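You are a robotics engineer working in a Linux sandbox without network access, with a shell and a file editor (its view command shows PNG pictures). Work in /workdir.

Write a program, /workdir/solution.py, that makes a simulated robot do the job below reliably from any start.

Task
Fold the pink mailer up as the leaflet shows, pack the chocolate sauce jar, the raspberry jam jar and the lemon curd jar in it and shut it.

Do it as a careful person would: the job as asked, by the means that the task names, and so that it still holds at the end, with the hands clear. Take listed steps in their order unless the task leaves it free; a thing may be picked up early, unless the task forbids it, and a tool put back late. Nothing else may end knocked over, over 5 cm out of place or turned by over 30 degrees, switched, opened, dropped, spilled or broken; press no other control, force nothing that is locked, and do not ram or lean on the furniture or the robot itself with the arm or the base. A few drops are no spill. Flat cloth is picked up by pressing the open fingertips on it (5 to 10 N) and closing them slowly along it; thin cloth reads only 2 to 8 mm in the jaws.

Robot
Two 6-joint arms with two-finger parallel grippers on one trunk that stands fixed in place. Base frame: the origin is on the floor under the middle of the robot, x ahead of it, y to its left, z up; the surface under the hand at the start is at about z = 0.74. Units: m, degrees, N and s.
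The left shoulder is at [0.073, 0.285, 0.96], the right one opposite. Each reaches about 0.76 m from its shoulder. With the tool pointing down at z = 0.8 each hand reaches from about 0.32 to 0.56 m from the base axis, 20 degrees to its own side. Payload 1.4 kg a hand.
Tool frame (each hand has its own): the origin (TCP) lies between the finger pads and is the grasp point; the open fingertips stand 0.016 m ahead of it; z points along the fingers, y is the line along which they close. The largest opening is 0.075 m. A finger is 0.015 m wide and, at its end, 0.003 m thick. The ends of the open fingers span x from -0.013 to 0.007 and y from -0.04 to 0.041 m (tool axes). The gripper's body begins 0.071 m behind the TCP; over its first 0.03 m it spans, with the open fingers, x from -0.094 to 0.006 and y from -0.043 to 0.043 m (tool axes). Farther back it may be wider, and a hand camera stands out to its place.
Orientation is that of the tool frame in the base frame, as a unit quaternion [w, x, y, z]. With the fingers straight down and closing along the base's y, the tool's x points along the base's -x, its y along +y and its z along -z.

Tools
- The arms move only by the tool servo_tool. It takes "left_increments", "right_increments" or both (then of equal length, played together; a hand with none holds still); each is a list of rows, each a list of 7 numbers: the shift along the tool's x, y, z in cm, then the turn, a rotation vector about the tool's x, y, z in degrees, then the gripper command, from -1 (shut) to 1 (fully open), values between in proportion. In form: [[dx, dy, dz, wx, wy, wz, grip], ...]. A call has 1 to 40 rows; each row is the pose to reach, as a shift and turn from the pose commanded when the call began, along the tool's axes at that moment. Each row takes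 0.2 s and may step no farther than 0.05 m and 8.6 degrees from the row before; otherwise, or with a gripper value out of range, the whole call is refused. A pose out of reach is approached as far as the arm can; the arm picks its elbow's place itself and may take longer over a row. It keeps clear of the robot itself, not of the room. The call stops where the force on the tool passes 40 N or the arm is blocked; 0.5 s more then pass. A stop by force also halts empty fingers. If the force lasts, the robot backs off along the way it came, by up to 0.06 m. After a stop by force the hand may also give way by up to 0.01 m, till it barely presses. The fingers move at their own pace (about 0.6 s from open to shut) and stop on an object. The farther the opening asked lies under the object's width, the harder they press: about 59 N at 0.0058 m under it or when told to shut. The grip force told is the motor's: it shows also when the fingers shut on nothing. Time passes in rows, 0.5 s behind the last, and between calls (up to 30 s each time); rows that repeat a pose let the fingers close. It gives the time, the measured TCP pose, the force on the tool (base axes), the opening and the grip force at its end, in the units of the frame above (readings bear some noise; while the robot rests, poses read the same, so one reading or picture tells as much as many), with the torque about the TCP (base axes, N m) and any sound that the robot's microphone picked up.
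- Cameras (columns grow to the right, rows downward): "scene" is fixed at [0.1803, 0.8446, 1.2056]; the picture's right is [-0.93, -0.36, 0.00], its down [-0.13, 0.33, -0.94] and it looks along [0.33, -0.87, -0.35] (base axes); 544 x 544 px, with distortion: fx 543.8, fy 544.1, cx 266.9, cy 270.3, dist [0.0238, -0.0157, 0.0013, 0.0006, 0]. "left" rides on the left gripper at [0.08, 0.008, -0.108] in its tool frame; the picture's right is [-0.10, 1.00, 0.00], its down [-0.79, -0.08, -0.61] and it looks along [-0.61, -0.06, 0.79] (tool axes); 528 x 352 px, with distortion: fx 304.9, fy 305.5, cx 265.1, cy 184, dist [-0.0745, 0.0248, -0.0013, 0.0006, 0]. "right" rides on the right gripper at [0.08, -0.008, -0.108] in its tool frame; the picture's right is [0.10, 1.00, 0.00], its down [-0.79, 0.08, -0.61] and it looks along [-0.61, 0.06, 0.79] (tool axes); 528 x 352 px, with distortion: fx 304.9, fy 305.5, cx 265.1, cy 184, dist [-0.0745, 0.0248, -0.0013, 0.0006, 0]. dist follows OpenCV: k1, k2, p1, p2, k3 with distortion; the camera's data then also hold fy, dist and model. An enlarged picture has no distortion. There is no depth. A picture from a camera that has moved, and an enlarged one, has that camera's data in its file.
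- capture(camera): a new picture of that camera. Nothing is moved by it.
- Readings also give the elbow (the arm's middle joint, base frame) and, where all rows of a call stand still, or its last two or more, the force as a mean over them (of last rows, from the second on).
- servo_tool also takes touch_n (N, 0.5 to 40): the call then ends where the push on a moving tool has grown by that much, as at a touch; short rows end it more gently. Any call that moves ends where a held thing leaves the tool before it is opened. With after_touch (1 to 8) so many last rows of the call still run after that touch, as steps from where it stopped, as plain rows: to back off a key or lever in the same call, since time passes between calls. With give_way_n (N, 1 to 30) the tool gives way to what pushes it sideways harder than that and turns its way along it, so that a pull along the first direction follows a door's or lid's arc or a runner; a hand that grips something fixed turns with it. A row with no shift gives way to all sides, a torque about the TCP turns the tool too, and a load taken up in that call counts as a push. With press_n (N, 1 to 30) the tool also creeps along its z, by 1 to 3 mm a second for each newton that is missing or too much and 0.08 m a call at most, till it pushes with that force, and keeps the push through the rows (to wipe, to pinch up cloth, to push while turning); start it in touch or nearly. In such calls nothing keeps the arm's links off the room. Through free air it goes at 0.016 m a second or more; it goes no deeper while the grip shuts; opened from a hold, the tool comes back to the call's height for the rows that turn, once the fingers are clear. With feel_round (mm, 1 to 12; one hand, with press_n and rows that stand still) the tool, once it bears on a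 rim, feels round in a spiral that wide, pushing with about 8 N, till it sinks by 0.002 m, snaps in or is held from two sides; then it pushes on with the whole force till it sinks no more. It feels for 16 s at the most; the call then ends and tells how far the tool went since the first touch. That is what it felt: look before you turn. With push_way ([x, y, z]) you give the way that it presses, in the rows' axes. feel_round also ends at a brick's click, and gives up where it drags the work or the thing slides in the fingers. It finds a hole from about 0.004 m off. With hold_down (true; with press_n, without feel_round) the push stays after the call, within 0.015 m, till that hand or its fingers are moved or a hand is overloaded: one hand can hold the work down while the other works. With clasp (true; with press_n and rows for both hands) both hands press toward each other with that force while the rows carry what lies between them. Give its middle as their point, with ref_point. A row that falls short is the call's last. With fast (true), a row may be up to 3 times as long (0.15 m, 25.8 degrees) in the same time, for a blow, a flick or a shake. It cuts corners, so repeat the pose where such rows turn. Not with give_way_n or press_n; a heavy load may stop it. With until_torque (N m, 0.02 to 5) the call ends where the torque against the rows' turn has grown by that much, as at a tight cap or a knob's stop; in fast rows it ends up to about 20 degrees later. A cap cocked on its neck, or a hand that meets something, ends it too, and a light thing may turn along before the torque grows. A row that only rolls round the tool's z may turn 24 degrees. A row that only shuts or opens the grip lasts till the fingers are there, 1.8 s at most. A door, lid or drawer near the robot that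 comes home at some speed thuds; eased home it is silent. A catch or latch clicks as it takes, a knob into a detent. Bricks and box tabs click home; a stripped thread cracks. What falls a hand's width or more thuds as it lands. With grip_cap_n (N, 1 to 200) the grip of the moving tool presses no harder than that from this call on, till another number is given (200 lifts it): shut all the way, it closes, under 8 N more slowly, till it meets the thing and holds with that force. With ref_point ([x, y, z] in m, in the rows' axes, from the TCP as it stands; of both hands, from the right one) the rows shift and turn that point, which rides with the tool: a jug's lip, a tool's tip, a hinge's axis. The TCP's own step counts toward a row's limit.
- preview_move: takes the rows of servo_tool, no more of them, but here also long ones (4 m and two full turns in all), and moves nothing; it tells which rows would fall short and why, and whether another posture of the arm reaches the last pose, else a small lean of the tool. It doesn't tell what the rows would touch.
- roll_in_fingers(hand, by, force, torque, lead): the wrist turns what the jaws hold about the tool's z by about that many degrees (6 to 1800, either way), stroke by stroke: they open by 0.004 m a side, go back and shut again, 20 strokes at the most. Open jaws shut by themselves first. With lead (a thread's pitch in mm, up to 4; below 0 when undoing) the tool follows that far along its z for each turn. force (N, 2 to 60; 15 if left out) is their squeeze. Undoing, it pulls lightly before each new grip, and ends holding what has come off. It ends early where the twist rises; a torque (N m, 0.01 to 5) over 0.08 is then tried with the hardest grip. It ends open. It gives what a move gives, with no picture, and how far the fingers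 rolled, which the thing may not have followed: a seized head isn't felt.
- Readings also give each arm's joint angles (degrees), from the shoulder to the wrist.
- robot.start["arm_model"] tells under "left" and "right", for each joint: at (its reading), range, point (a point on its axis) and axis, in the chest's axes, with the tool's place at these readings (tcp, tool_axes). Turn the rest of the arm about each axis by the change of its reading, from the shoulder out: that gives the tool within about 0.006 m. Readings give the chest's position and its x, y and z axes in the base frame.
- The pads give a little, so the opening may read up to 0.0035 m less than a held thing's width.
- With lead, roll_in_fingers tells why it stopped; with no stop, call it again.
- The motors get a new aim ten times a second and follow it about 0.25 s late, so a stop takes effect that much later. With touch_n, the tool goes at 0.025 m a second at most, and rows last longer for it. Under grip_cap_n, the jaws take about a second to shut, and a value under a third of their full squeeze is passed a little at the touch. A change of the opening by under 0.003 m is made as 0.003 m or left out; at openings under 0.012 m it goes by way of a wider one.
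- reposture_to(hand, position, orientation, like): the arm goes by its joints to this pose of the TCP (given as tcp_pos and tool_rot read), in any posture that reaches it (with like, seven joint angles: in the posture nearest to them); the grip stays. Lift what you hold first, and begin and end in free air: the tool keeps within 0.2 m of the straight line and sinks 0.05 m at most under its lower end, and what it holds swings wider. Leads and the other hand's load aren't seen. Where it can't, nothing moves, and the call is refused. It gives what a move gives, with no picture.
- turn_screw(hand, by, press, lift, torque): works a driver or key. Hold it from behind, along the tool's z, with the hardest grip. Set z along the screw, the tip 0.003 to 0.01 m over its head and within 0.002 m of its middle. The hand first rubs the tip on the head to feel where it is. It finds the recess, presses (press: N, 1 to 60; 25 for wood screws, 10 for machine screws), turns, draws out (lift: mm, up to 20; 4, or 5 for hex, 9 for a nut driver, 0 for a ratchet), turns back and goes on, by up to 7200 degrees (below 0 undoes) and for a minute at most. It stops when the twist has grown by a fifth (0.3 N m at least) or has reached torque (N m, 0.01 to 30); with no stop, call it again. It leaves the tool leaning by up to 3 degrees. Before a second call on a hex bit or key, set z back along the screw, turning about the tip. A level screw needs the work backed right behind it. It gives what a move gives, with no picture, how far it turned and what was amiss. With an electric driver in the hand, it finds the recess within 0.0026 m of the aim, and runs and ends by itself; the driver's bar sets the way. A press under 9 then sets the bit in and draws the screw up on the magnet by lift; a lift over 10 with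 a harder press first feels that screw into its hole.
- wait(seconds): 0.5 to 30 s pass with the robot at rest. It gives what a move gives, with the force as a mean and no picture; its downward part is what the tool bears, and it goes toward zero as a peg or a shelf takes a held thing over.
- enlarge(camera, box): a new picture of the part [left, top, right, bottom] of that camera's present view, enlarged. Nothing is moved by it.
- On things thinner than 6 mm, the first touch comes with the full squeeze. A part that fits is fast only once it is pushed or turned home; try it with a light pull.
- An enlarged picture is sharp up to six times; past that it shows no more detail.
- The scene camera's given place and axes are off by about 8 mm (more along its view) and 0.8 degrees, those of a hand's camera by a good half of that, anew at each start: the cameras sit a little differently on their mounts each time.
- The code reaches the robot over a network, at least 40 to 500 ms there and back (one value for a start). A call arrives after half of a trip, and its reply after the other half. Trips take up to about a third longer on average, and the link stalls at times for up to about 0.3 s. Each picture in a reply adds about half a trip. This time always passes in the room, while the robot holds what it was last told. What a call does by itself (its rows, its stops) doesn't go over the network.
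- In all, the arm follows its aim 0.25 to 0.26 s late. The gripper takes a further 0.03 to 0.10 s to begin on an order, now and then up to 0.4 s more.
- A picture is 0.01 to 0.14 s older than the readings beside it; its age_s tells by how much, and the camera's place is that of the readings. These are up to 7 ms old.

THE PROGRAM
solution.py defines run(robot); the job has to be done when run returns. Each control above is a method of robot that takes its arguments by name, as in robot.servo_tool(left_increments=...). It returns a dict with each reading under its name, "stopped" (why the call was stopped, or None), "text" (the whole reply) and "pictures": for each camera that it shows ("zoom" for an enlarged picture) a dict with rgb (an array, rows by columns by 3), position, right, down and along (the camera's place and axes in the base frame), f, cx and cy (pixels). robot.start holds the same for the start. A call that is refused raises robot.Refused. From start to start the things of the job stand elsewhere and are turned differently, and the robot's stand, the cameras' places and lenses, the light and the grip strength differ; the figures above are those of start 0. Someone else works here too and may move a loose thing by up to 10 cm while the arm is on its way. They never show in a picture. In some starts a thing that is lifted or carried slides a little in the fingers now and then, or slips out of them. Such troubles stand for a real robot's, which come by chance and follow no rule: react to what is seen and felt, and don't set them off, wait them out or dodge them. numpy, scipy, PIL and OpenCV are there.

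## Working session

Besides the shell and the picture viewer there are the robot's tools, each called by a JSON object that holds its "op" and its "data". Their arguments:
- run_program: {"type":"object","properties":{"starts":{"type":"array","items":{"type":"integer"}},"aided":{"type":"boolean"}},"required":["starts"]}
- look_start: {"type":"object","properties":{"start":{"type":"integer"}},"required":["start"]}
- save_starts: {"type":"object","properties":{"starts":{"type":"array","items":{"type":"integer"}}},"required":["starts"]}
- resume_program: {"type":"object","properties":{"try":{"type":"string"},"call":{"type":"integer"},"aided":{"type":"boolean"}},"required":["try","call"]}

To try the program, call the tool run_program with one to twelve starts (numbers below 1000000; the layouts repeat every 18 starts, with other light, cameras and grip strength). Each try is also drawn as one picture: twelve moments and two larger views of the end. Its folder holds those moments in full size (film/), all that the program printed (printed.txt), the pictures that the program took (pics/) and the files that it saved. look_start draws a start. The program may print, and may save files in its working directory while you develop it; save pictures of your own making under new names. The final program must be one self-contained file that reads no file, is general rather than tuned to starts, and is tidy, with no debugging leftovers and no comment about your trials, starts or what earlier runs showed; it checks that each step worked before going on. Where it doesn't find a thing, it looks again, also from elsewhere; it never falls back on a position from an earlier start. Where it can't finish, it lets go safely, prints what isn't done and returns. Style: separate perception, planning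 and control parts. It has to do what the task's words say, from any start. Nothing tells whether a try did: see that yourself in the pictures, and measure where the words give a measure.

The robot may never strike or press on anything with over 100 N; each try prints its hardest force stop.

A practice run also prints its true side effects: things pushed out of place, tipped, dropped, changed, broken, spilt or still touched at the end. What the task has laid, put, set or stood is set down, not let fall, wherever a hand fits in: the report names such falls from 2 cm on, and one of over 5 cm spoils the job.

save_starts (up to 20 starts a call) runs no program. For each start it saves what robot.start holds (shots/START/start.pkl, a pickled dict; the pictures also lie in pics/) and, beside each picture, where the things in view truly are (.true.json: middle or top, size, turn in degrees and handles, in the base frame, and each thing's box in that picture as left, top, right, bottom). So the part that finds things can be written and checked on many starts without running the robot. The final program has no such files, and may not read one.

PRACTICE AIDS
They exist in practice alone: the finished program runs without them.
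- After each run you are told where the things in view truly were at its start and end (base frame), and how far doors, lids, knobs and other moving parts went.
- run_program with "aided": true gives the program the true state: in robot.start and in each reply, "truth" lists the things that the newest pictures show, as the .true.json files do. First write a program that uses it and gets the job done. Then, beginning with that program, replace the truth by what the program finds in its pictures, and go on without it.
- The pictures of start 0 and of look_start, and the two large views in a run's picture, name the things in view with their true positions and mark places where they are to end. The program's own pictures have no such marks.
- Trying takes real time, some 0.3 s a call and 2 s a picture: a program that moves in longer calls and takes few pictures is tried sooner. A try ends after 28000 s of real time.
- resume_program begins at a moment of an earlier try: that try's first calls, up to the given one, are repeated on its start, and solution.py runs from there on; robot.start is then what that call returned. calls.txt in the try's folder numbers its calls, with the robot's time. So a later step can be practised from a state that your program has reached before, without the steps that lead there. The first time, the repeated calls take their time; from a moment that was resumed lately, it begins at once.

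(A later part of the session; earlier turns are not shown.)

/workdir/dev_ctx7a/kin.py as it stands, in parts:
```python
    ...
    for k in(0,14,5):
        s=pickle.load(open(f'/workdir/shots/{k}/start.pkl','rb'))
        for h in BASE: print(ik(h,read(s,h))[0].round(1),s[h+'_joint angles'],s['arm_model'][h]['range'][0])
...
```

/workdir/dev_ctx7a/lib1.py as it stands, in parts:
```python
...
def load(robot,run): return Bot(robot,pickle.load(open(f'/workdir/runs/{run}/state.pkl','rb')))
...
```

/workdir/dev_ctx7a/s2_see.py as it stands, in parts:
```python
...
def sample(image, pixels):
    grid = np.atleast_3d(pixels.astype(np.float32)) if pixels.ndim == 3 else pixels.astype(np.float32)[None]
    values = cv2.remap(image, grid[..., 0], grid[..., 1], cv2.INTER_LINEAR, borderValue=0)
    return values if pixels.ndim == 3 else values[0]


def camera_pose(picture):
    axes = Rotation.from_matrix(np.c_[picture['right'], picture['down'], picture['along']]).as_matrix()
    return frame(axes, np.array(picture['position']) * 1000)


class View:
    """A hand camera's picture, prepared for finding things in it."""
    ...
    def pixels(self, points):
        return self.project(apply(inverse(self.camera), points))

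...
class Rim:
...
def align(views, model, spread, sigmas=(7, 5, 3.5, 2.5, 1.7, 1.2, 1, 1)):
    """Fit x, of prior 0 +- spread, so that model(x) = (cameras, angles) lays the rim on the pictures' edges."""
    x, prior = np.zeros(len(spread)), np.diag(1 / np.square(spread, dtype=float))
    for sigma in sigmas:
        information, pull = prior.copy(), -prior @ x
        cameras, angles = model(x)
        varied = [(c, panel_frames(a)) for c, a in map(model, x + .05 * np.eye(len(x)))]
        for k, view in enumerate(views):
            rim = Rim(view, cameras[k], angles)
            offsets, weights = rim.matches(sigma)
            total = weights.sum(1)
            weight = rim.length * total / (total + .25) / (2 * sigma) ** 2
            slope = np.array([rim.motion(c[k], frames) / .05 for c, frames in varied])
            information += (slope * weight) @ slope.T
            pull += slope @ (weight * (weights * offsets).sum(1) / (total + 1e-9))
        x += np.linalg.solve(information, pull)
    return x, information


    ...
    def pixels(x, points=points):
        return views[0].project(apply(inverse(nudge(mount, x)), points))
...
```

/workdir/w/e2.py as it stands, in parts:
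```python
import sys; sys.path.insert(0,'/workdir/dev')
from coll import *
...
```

View /workdir/w/a.png

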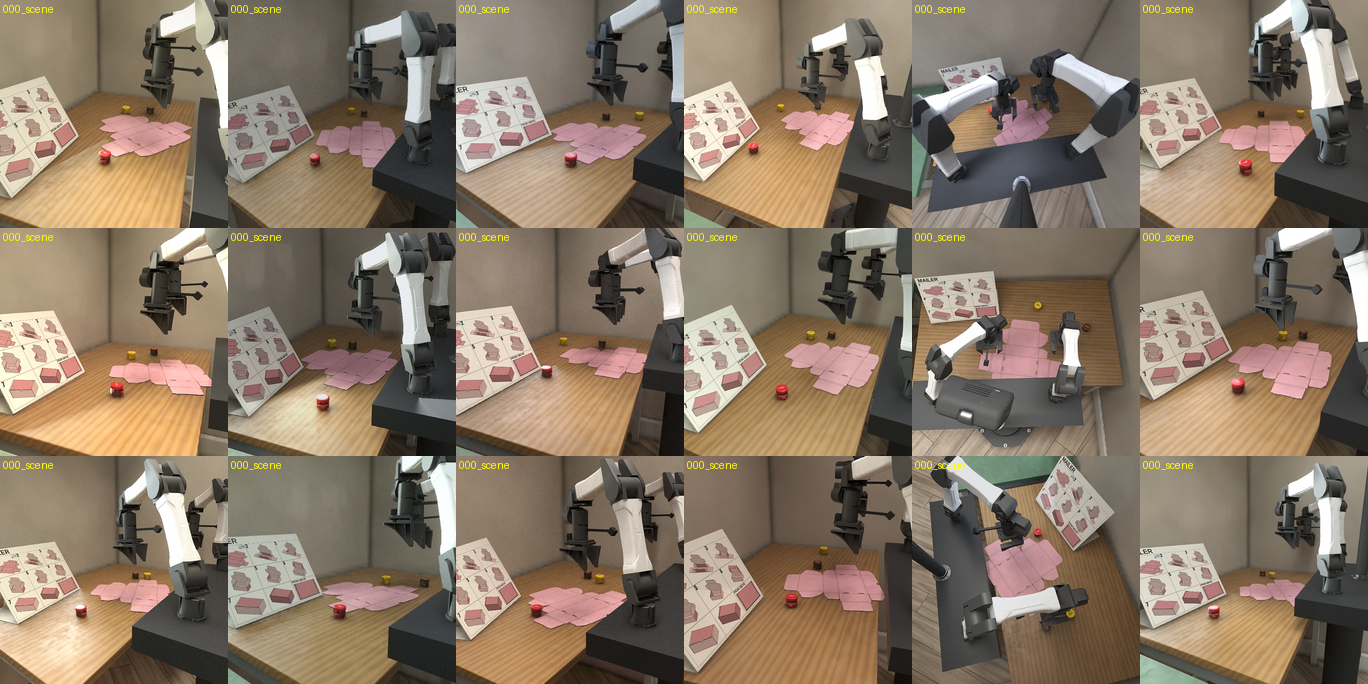

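```bash
cd /workdir; cat > w/top2.py <<'E'
import sys,pickle; sys.path.insert(0,'/workdir/dev')
from s2_see import *
tiles=[]
for k in map(int,sys.argv[1:]):
    st=pickle.load(open(f'/workdir/shots/{k}/start.pkl','rb'))
    xs,ys=np.arange(850,100,-3.),np.arange(650,-750,-3.)
    P=np.stack([*np.meshgrid(xs,ys,indexing='ij'),np.full((len(xs),len(ys)),740.)],-1)
    p=st['pictures']['scene']; v=View(p,camera_pose(p),st and np.eye(4),75)
    img=np.ascontiguousarray(sample(p['rgb'],v.pixels(P)))
    for y in range(-700,700,100): c=int((650-y)/3); cv2.line(img,(c,0),(c,250),(0,0,255) if y==-400 else (0,0,0) if y==0 else (90,90,90),1)
    for x in range(200,850,100): r=int((850-x)/3); cv2.line(img,(0,r),(470,r),(0,0,255) if x==600 else (90,90,90),1)
    cv2.putText(img,str(k),(4,16),0,.6,(255,255,0),2); tiles.append(img)
cv2.imwrite('/workdir/w/a.png',np.vstack([np.hstack(tiles[i:i+3]) for i in range(0,len(tiles),3)])[...,::-1])
E
python3 w/top2.py 1 2 17 8 11 5 10 15 13 0 14 6
```

```text
(no output)
```

View /workdir/w/a.png

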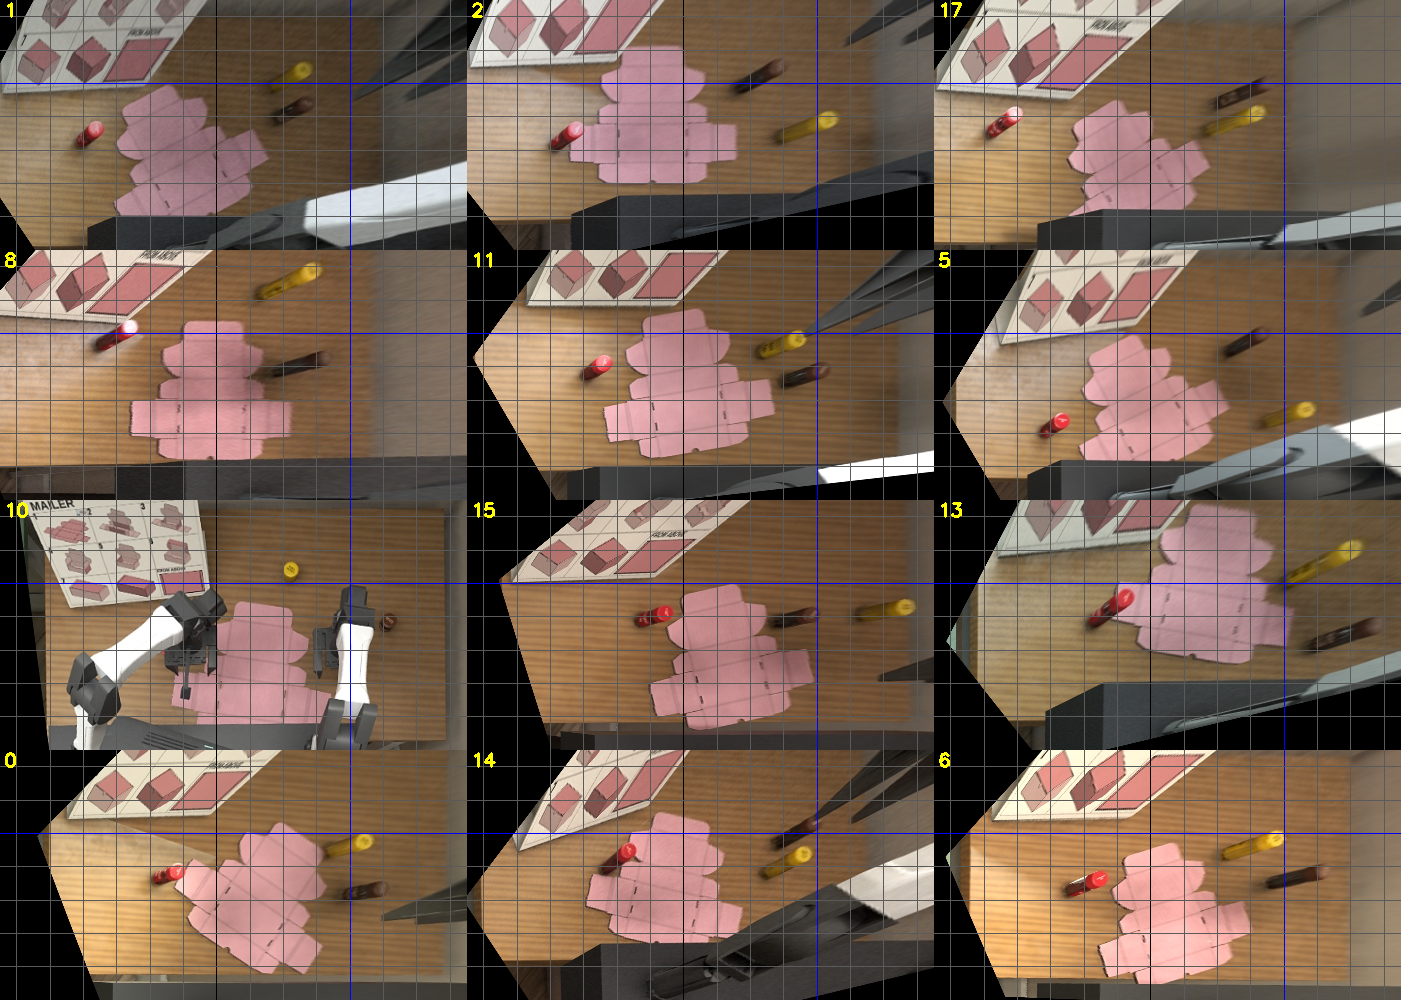

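```bash
cd /workdir; wc -l dev/*.py; cat solution.py
```

```text
    74 dev/coll.py
    83 dev/harness.py
    39 dev/kin.py
   123 dev/lib0.py
    54 dev/lib1.py
    11 dev/mont.py
   214 dev/old_s4_v1.py
   396 dev/s1_geom.py
   253 dev/s2_see.py
   158 dev/s3_ctl.py
   534 dev/s4_job.py
   139 dev/see.py
  2078 total
import sys; sys.path.insert(0,'/workdir/dev')
from harness import *
import s4_job
@guarded
def run(robot):
    job=begin(robot,'053_start9',644,True); cheat(job); rig=job.rig
    def ck(job,tag): zoom(job,(0,0,80),130); checkpoint(job,tag)
    s4_job.checkpoint=ck
    job.shut(LEFT); job.lift_off(RIGHT,by=90); job.rest(LEFT,RIGHT); ck(job,'shut')
```

```bash
cd /workdir; cat dev/s1_geom.py
```

```text
"""Fold a roll-end mailer, pack three jars in it and shut it.

Lengths are in mm and angles in degrees. The mailer's frame lies on the table under the middle of its
base: X to its right, Y toward its lid, Z up. Strokes are written for the left side (side = -1) and
mirrored for the right one (side = +1).
"""
import re

import cv2
import numpy as np
from scipy.optimize import least_squares
from scipy.spatial.transform import Rotation

# ----------------------------------------------------------------------------------------------
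# Geometry
# ----------------------------------------------------------------------------------------------
UP = np.array([0., 0., 1.])
LEFT, RIGHT = -1, 1
TABLE = 740.0


def turn(vector):
    return Rotation.from_rotvec(np.array(vector, float), degrees=True).as_matrix()


def turn_of(matrix):
    return Rotation.from_matrix(matrix).as_rotvec(degrees=True)


def frame(rotation=np.eye(3), position=(0, 0, 0)):
    pose = np.eye(4)
    pose[:3, :3], pose[:3, 3] = rotation, position
    return pose


def inverse(pose):
    return frame(pose[:3, :3].T, -pose[:3, :3].T @ pose[:3, 3])


def apply(pose, points):
    return np.asarray(points, float) @ pose[:3, :3].T + pose[:3, 3]


def nudge(pose, x):
    """The pose shifted by x[:3] and turned by x[3:6] in its own axes."""
    return pose @ frame(turn(x[3:6]), x[:3])


def difference(a, b):
    d = inverse(a) @ b
    return np.r_[d[:3, 3], turn_of(d[:3, :3])]


def between(a, b, share):
    return nudge(a, difference(a, b) * share)


def shifted(pose, shift):
    return frame(pose[:3, :3], pose[:3, 3] + shift)


def on_table(x, y, yaw):
    return frame(turn(UP * yaw), (x, y, TABLE))


def polar(angle):
    return np.array([np.cos(np.radians(angle)), np.sin(np.radians(angle))])


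def norm(v):
    return np.linalg.norm(v, axis=-1)


# ----------------------------------------------------------------------------------------------
# Model of the arms
# ----------------------------------------------------------------------------------------------
UPPER_ARM, FOREARM, ELBOW_KINK, WRIST, HAND, FINGER_OFFSET = 264.1, 252.1, np.radians(13.74), 74.0, 166.3, 44.0
JOINT_LOW = np.array([-148, -88, 2, -88, 2, -118.])
JOINT_HIGH = np.array([148, 118, 175, 88, 178, 118.])
STIFFNESS = np.radians([80, 80, 80, 10, 10, 10.])       # N m per degree of the servos
FLEX = np.array([.04, .04, .04, .9, .9, .9])             # degrees per N m that the motors do not see
OPENING = 75.0
TIP = np.array([0, 0, 16.])
FINGER = np.array([(5, 0, 16), (5, 2.4, 16), (-4, 0, 16), (-4, 2.4, 16), (5, 7, -11), (5, 22.4, -48), (5, 22.4, -71),
                   (5, 2.5, -71), (-15, 0, 4), (-45, 1.5, -27), (-94, 2.5, -57), (-94, 20, -57), (-94, 20, -71)])
FINGER_EDGES = np.concatenate([np.linspace(a, b, 28) for a, b in (
    ((5, 0, 16), (5, 0, -38)), ((5, 2.4, 16), (5, 7, -11)), ((5, 7, -11), (5, 18, -38)),
    ((-4, 0, 16), (-45, 1.5, -27)), ((-4, 2.4, 16), (-45, 9, -27)))])
FINGER_SILHOUETTE = [[(5, 59.86, -48), (5, 44.54, -11.43), (4.75, 39.88, 16), (4, 37.5, 16)],
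                     [(-4, 37.5, 18.5), (-15, 36.86, 4.14), (-45, 39.04, -27)]]


def arm_base(side):
    return np.array([60.2, -300. * side, 960.])


def joints_for(side, pose):
    """Joint angles that put the tool at the pose, and the reach that is left over."""
    x, z = pose[:3, 0], pose[:3, 2]
    wrist = pose[:3, 3] - HAND * z - FINGER_OFFSET * x - arm_base(side)
    azimuth = np.arctan2(wrist[1], wrist[0])
    out = np.array([np.cos(azimuth), np.sin(azimuth), 0])
    pitch = np.arctan2(z @ out, z[2]) % (2 * np.pi)
    a, b = wrist @ out - 20 - WRIST * np.sin(pitch), wrist[2] - WRIST * np.cos(pitch)
    bend = np.arccos(np.clip((a * a + b * b - UPPER_ARM ** 2 - FOREARM ** 2) / (2 * UPPER_ARM * FOREARM), -1, 1))
    shoulder = np.arctan2(a, b) - np.arctan2(FOREARM * np.sin(bend), UPPER_ARM + FOREARM * np.cos(bend))
    elbow = bend + ELBOW_KINK
    x0 = np.cos(pitch) * out - np.sin(pitch) * UP
    swing = np.arccos(np.clip(z[0] * out[1] - z[1] * out[0], -1, 1))
    roll = np.arctan2(np.cross(x, x0) @ z, x0 @ x)
    angles = np.degrees([-azimuth, shoulder, elbow, pitch - shoulder - elbow, swing, roll])
    return angles, UPPER_ARM + FOREARM - np.hypot(a, b)


def arm_chain(side, angles):
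    """Tool pose, and a point and the direction of each joint's axis."""
    a, b, c, d, e, f = np.radians(angles)
    out, across = np.array([np.cos(a), -np.sin(a), 0]), np.array([np.sin(a), np.cos(a), 0])

    def way(pitch):
        return np.sin(pitch) * out + np.cos(pitch) * UP
    links = [arm_base(side), 20 * out, UPPER_ARM * way(b), FOREARM * way(b + c - ELBOW_KINK), WRIST * way(b + c + d), np.zeros(3)]
    points = np.cumsum(links, axis=0)
    x0, z = way(b + c + d + np.pi / 2), np.sin(e) * way(b + c + d) - np.cos(e) * across
    x = np.cos(f) * x0 + np.sin(f) * np.cross(x0, z)
    pose = frame(np.c_[x, np.cross(z, x), z], points[5] + HAND * z + FINGER_OFFSET * x)
    return pose, points, np.array([-UP, across, across, across, -x0, -z])


def joint_torques(points, axes, at, force):
    return (axes * np.cross((at - points) / 1000, force)).sum(1)


def gravity_torques(side, angles):
    pose, p, axes = arm_chain(side, angles)
    masses = [(1.3, (p[1] + p[2]) / 2), (1.0, (p[2] + p[3]) / 2), (.45, (p[3] + p[4]) / 2),
              (.35, p[4] + 20 * pose[:3, 2]), (.65, p[4] + pose[:3, :3] @ (10, 0, 75))]
    return sum(joint_torques(p, axes, at, -9.81 * mass * UP) * (np.arange(6) <= k + 1) for k, (mass, at) in enumerate(masses))


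def comfort(side, pose):
    """How far the pose keeps from the arm's limits; below 0 it is out of reach."""
    angles, slack = joints_for(side, pose)
    return min(slack / 3, (angles - JOINT_LOW).min(), (JOINT_HIGH - angles).min())


def hand_rotation(head, pitch=0, roll=0):
    """head: where the hand's camera looks, from X; pitch points the fingers that way, roll to the left of it."""
    return turn(UP * head) @ turn((roll, 0, 0)) @ turn((0, -pitch, 0)) @ np.diag([-1., 1, -1])


class Goal:
    """A true tool pose, an opening (None: as it is) and a force that the tool's point `at` is to exert there."""

    def __init__(self, pose, jaw=None, force=(0, 0, 0), at=TIP):
        self.pose, self.jaw, self.force, self.at = pose, jaw, np.array(force, float), np.array(at, float)


def finger_tip(which, opening):
    return np.array([0, which * opening / 2, 16])


# ----------------------------------------------------------------------------------------------
# Model of the mailer
# ----------------------------------------------------------------------------------------------
CARD = 3.0


def blank_panels():
    """name -> (parent, hinge point, hinge direction, cut lines, outline), all in the flat blank."""
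    def mirrored(points):
        return [(-x, y) for x, y in points]

    def flipped(points):
        return [(x, -y) for x, y in points]

    def strip(x, y0, y1):
        return [(x, y0), (x, y1), (-x, y1), (-x, y0)]
    notch = [(11 * c, -119.3 + 11 * s) for c, s in polar(np.linspace(0, 180, 7)).T]
    lip = [(100, -119.3), *notch, (-100, -119.3)]
    tuck = [(86.6, 229.3), (86.7, 262), (85, 269.6), (80.5, 276.5), (73.2, 281.5), (65.5, 283.2)]
    tuck += mirrored(tuck)[::-1]
    slot = [(93.9, 17.5), (93.9, 41.5), (99, 41.5), (99, 17.5), (93.9, 17.5)]
    slots = [slot, mirrored(slot), flipped(slot), flipped(mirrored(slot))]
    ear = [(100, -116.5), (126, -115), (151.3, -101), (151.3, -63.2), (147.7, -59.6), (100, -59.6)]
    outer = [(103.3, 56.2), (108.5, 57.6), (166.3, 57.6)]
    top = [(166.3, 53.6), (173, 53.3)]
    inner = [(173, 53.3), (233, 50.4), (233, 40.8), (236, 38.3), (236, 20.6), (233, 18.4)]
    inner += flipped(inner)[::-1]
    wing = [(92.1, 121.7), (100.5, 122.7), (108.6, 126.1), (118.2, 132.8), (128, 142.7), (138.6, 157), (145, 167.2),
            (145, 201.8), (92.1, 221)]
    panels = {'base': (None, (0, 0), (1, 0), slots, strip(103.3, -56.5, 56.5)),
              'front': ('base', (0, -56.5), (-1, 0), [lip], [(100, -56.5), *lip, (-100, -56.5)]),
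              'back': ('base', (0, 56.5), (1, 0), [], strip(100, 56.5, 119.4)),
              'lid': ('back', (0, 119.4), (1, 0), [], strip(92.1, 119.4, 229.3)),
              'tuck': ('lid', (0, 229.3), (1, 0), [tuck], tuck)}
    for side in (LEFT, RIGHT):
        sided = mirrored if side == LEFT else list
        for name, parent, x, cuts, outline in (
                ('front ear', 'front', 100, [ear], ear),
                ('back ear', 'back', 100, [flipped(ear)], flipped(ear)),
                ('outer wall', 'base', 103.3, [outer, flipped(outer)], outer + flipped(outer)[::-1]),
                ('wall top', part(side, 'outer wall'), 166.3, [top, flipped(top)], top + flipped(top)[::-1]),
                ('inner wall', part(side, 'wall top'), 173, [inner], inner),
                ('wing', 'lid', 92.1, [wing], wing)):
            panels[part(side, name)] = (parent, (side * x, 0), (0, -side), [sided(c) for c in cuts], sided(outline))
    return panels


def part(side, name=''):
    return ('left ' if side == LEFT else 'right ') + name


PANELS = blank_panels()
NAMES = list(PANELS)
MAP_ORIGIN = np.array([250, 130])


def panel_map():
    """Half-millimetre raster of the flat blank that holds each panel's number."""
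    numbers = np.full((860, 1000), -1, np.int32)
    shapes = [(PANELS[name][4], k) for k, name in enumerate(NAMES)] + [(slot, -1) for slot in PANELS['base'][3]]
    for outline, number in shapes:
        cv2.fillPoly(numbers, [np.round((np.array(outline) + MAP_ORIGIN) * 2).astype(np.int32)], number)
    return numbers


PANEL_MAP = panel_map()


def panel_at(xy):
    cell = np.clip(np.round((xy + MAP_ORIGIN) * 2).astype(int), 0, np.array(PANEL_MAP.shape[::-1]) - 1)
    return PANEL_MAP[cell[..., 1], cell[..., 0]]


def rim_samples():
    """Points along all cut edges: panel number, place, direction of the edge, outward direction."""
    rows = []
    for number, name in enumerate(NAMES):
        for cut in PANELS[name][3]:
            for a, b in zip(np.array(cut[:-1], float), np.array(cut[1:], float)):
                length = norm(b - a)
                along = (b - a) / length
                out = np.array([along[1], -along[0]])
                if panel_at((a + b) / 2 + 1.2 * out) == number:
                    out = -out
                count = round(length / 3) if length > 4 else 0
                rows += [(number, *(a + (b - a) * (k + .5) / count), 0, *along, 0, *out, 0) for k in range(count)]
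    rows = np.array(rows)
    return rows[:, 0].astype(int), rows[:, 1:4], rows[:, 4:7], rows[:, 7:10]


def face_samples(step):
    grid = np.stack(np.meshgrid(np.arange(-240, 241, step), np.arange(-115, 290, step), [0.]), -1).reshape(-1, 3)
    numbers = panel_at(grid[:, :2])
    return numbers[numbers >= 0], grid[numbers >= 0]


RIM_PANEL, RIM_POINT, RIM_ALONG, RIM_OUT = rim_samples()
FACE_PANEL, FACE_POINT = face_samples(12)


def panel_frames(angles):
    """For each panel, the pose that takes it from the flat blank to its place in the mailer's frame."""
    frames = {'base': frame(position=UP * CARD / 2)}
    for name in NAMES[1:]:
        parent, point, axis = PANELS[name][:3]
        rotation, point = turn(np.array([*axis, 0.]) * angles.get(name, 0.)), np.array([*point, 0.])
        frames[name] = frames[parent] @ frame(rotation, point - rotation @ point)
    return np.array([frames[name] for name in NAMES])


def placed(frames, numbers, points):
    return np.einsum('nij,nj->ni', frames[numbers, :3, :3], points) + frames[numbers, :3, 3]


def in_sight(frames, eye, points, numbers):
    """Which points are not hidden from the eye by a panel other than their own."""
    eyes = np.einsum('pji,pj->pi', frames[:, :3, :3], eye - frames[:, :3, 3])[:, None]
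    local = np.einsum('pji,pnj->pni', frames[:, :3, :3], points[None] - frames[:, None, :3, 3])
    crosses = local[..., 2] * eyes[..., 2] < 0
    share = eyes[..., 2] / np.where(crosses, eyes[..., 2] - local[..., 2], 1)
    hit = panel_at(eyes[..., :2] + (local[..., :2] - eyes[..., :2]) * share[..., None])
    each = np.arange(len(frames))[:, None]
    return ~(crosses & (hit == each) & (each != numbers)).any(0)


class Mailer:
    """What is believed about the mailer: where it lies and how far each crease is folded."""
    tilt = np.eye(4)

    def __init__(self, place, angles=(), tilt=np.eye(4)):
        self.place, self.tilt = np.array(place, float), tilt
        self.angles = dict(dict.fromkeys(NAMES[1:], 0.), **dict(angles))

    @property
    def pose(self):
        return on_table(*self.place) @ self.tilt

    def but(self, angles):
        return Mailer(self.place, {**self.angles, **angles}, self.tilt)

    def tipped(self, pivot, rotation):
        rotation = turn(rotation)
        return Mailer(self.place, self.angles, frame(rotation, pivot - rotation @ pivot))

    def point(self, name, flat):
        """Where a point of a panel is in the mailer's frame."""
        return apply(panel_frames(self.angles)[NAMES.index(name)], flat)

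    def hand(self, side, point, head, pitch=0, roll=0, at=TIP):
        """Tool pose that puts the tool's point `at` on a point, all as written for the left side."""
        if side == RIGHT:
            point, head, roll, at = np.multiply(point, (-1, 1, 1)), 180 - head, -roll, np.multiply(at, (1, -1, 1))
        rotation = hand_rotation(head, pitch, roll)
        return self.pose @ frame(rotation, point - rotation @ at)

    def against(self, side, name, flat, head, pitch=0, roll=0, force=0, jaw=0, at=TIP, face=1):
        """Goal at which the fingers, their point `at` by a panel's point, bear on its outer (1) or inner (-1) face."""
        number = NAMES.index(part(side, name) if part(side, name) in NAMES else name)
        panel = self.pose @ panel_frames(self.angles)[number]
        pose = self.hand(side, self.local(side, apply(panel, (-side * flat[0], flat[1], 0))), head, pitch, roll, at)
        fingers = np.concatenate([(FINGER_EDGES + (0, jaw / 2, 0)) * (1, which, 1) for which in (1, -1) if which * at[1] * side <= 0])
        points = apply(inverse(panel) @ pose, fingers)
        depth = (face * points[panel_at(points[:, :2]) == number, 2]).max(initial=0) + CARD / 2
        push = face * panel[:3, 2]
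        return Goal(shifted(pose, -depth * push), jaw, force * push, np.multiply(at, (1, -side, 1)))

    def cloud(self):
        frames = panel_frames(self.angles)
        return apply(self.pose, np.r_[placed(frames, FACE_PANEL, FACE_POINT), placed(frames, RIM_PANEL, RIM_POINT)])

    def vector(self, side, vector):
        return self.pose[:3, :3] @ np.multiply(vector, (-side, 1, 1))

    def local(self, side, point):
        return apply(inverse(self.pose), point) * (-side, 1, 1)


# ----------------------------------------------------------------------------------------------
# Planning of transfers
# ----------------------------------------------------------------------------------------------
JAR_RADIUS, JAR_HEIGHT = 22., 39.


def block(xs, ys, zs):
    return [(x, y, z) for x in xs for y in ys for z in zs]


def filled(corners):
    """Points all through a convex solid."""
    corners = np.array(corners, float)
    return np.concatenate([np.linspace(a, b, int(norm(b - a) / 18) + 2) for k, a in enumerate(corners) for b in corners[:k]])


FINGER_SOLID = filled(FINGER)
HAND_SOLID = np.r_[filled(block((-94, 6), (-43, 43), (-71, -101))), filled(block((-72, -16), (-28, 28), (-101, -200))),
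                   filled(block((72, 102), (-22, 22), (-100, -135)))]


WRIST_SOLID = filled(block((-76, 45), (-25, 25), (-25, 25)))


def hand_points(side, pose, opening):
    """Points all through the fingers, the hand, its camera and the wrist's housing."""
    finger = FINGER_SOLID + (0, opening / 2, 0)
    _, points, axes = arm_chain(side, joints_for(side, pose)[0])
    housing = frame(np.c_[-axes[4], axes[3], np.cross(axes[3], axes[4])], points[4])
    return np.r_[apply(pose, np.r_[finger, finger * (1, -1, 1), HAND_SOLID]), apply(housing, WRIST_SOLID)]


class Skyline:
    """Height map of what stands on the table, grown by a margin."""
    CELL, ORIGIN, SHAPE, MARGIN = 5., np.array([0, -700]), (180, 280), 20

    def __init__(self, points=np.zeros((0, 3)), floor=0):
        heights = np.full(self.SHAPE, TABLE + floor, np.float32)
        np.maximum.at(heights, self.cells(points), points[:, 2] + self.MARGIN)
        self.heights = cv2.dilate(heights, cv2.getStructuringElement(cv2.MORPH_ELLIPSE, (9, 9)))

    def cells(self, points):
        return tuple(np.clip(np.round((points[:, :2] - self.ORIGIN) / self.CELL).astype(int), 0, np.array(self.SHAPE) - 1).T)

    def lack(self, side, pose, opening):
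        """How far the hand has to rise from the pose to be above everything."""
        points = hand_points(side, pose, opening)
        return (self.heights[self.cells(points)] - points[:, 2]).max()

    def route(self, side, angles, pose, opening):
        """Poses from the joint angles to above the pose, in one arc over what lies between."""
        way = [arm_chain(side, q)[0] for q in np.linspace(angles, joints_for(side, pose)[0], 9)]
        heights = np.array([p[2, 3] for p in way])
        needed = np.pad(heights + [self.lack(side, p, opening) for p in way], 1, 'edge')
        needed = np.maximum(heights, np.max([needed[:-2], needed[1:-1], needed[2:]], axis=0))
        arc = np.minimum(np.maximum.accumulate(needed), np.maximum.accumulate(needed[::-1])[::-1])
        return [shifted(p, UP * rise) for p, rise in zip(way, arc - heights)]
```

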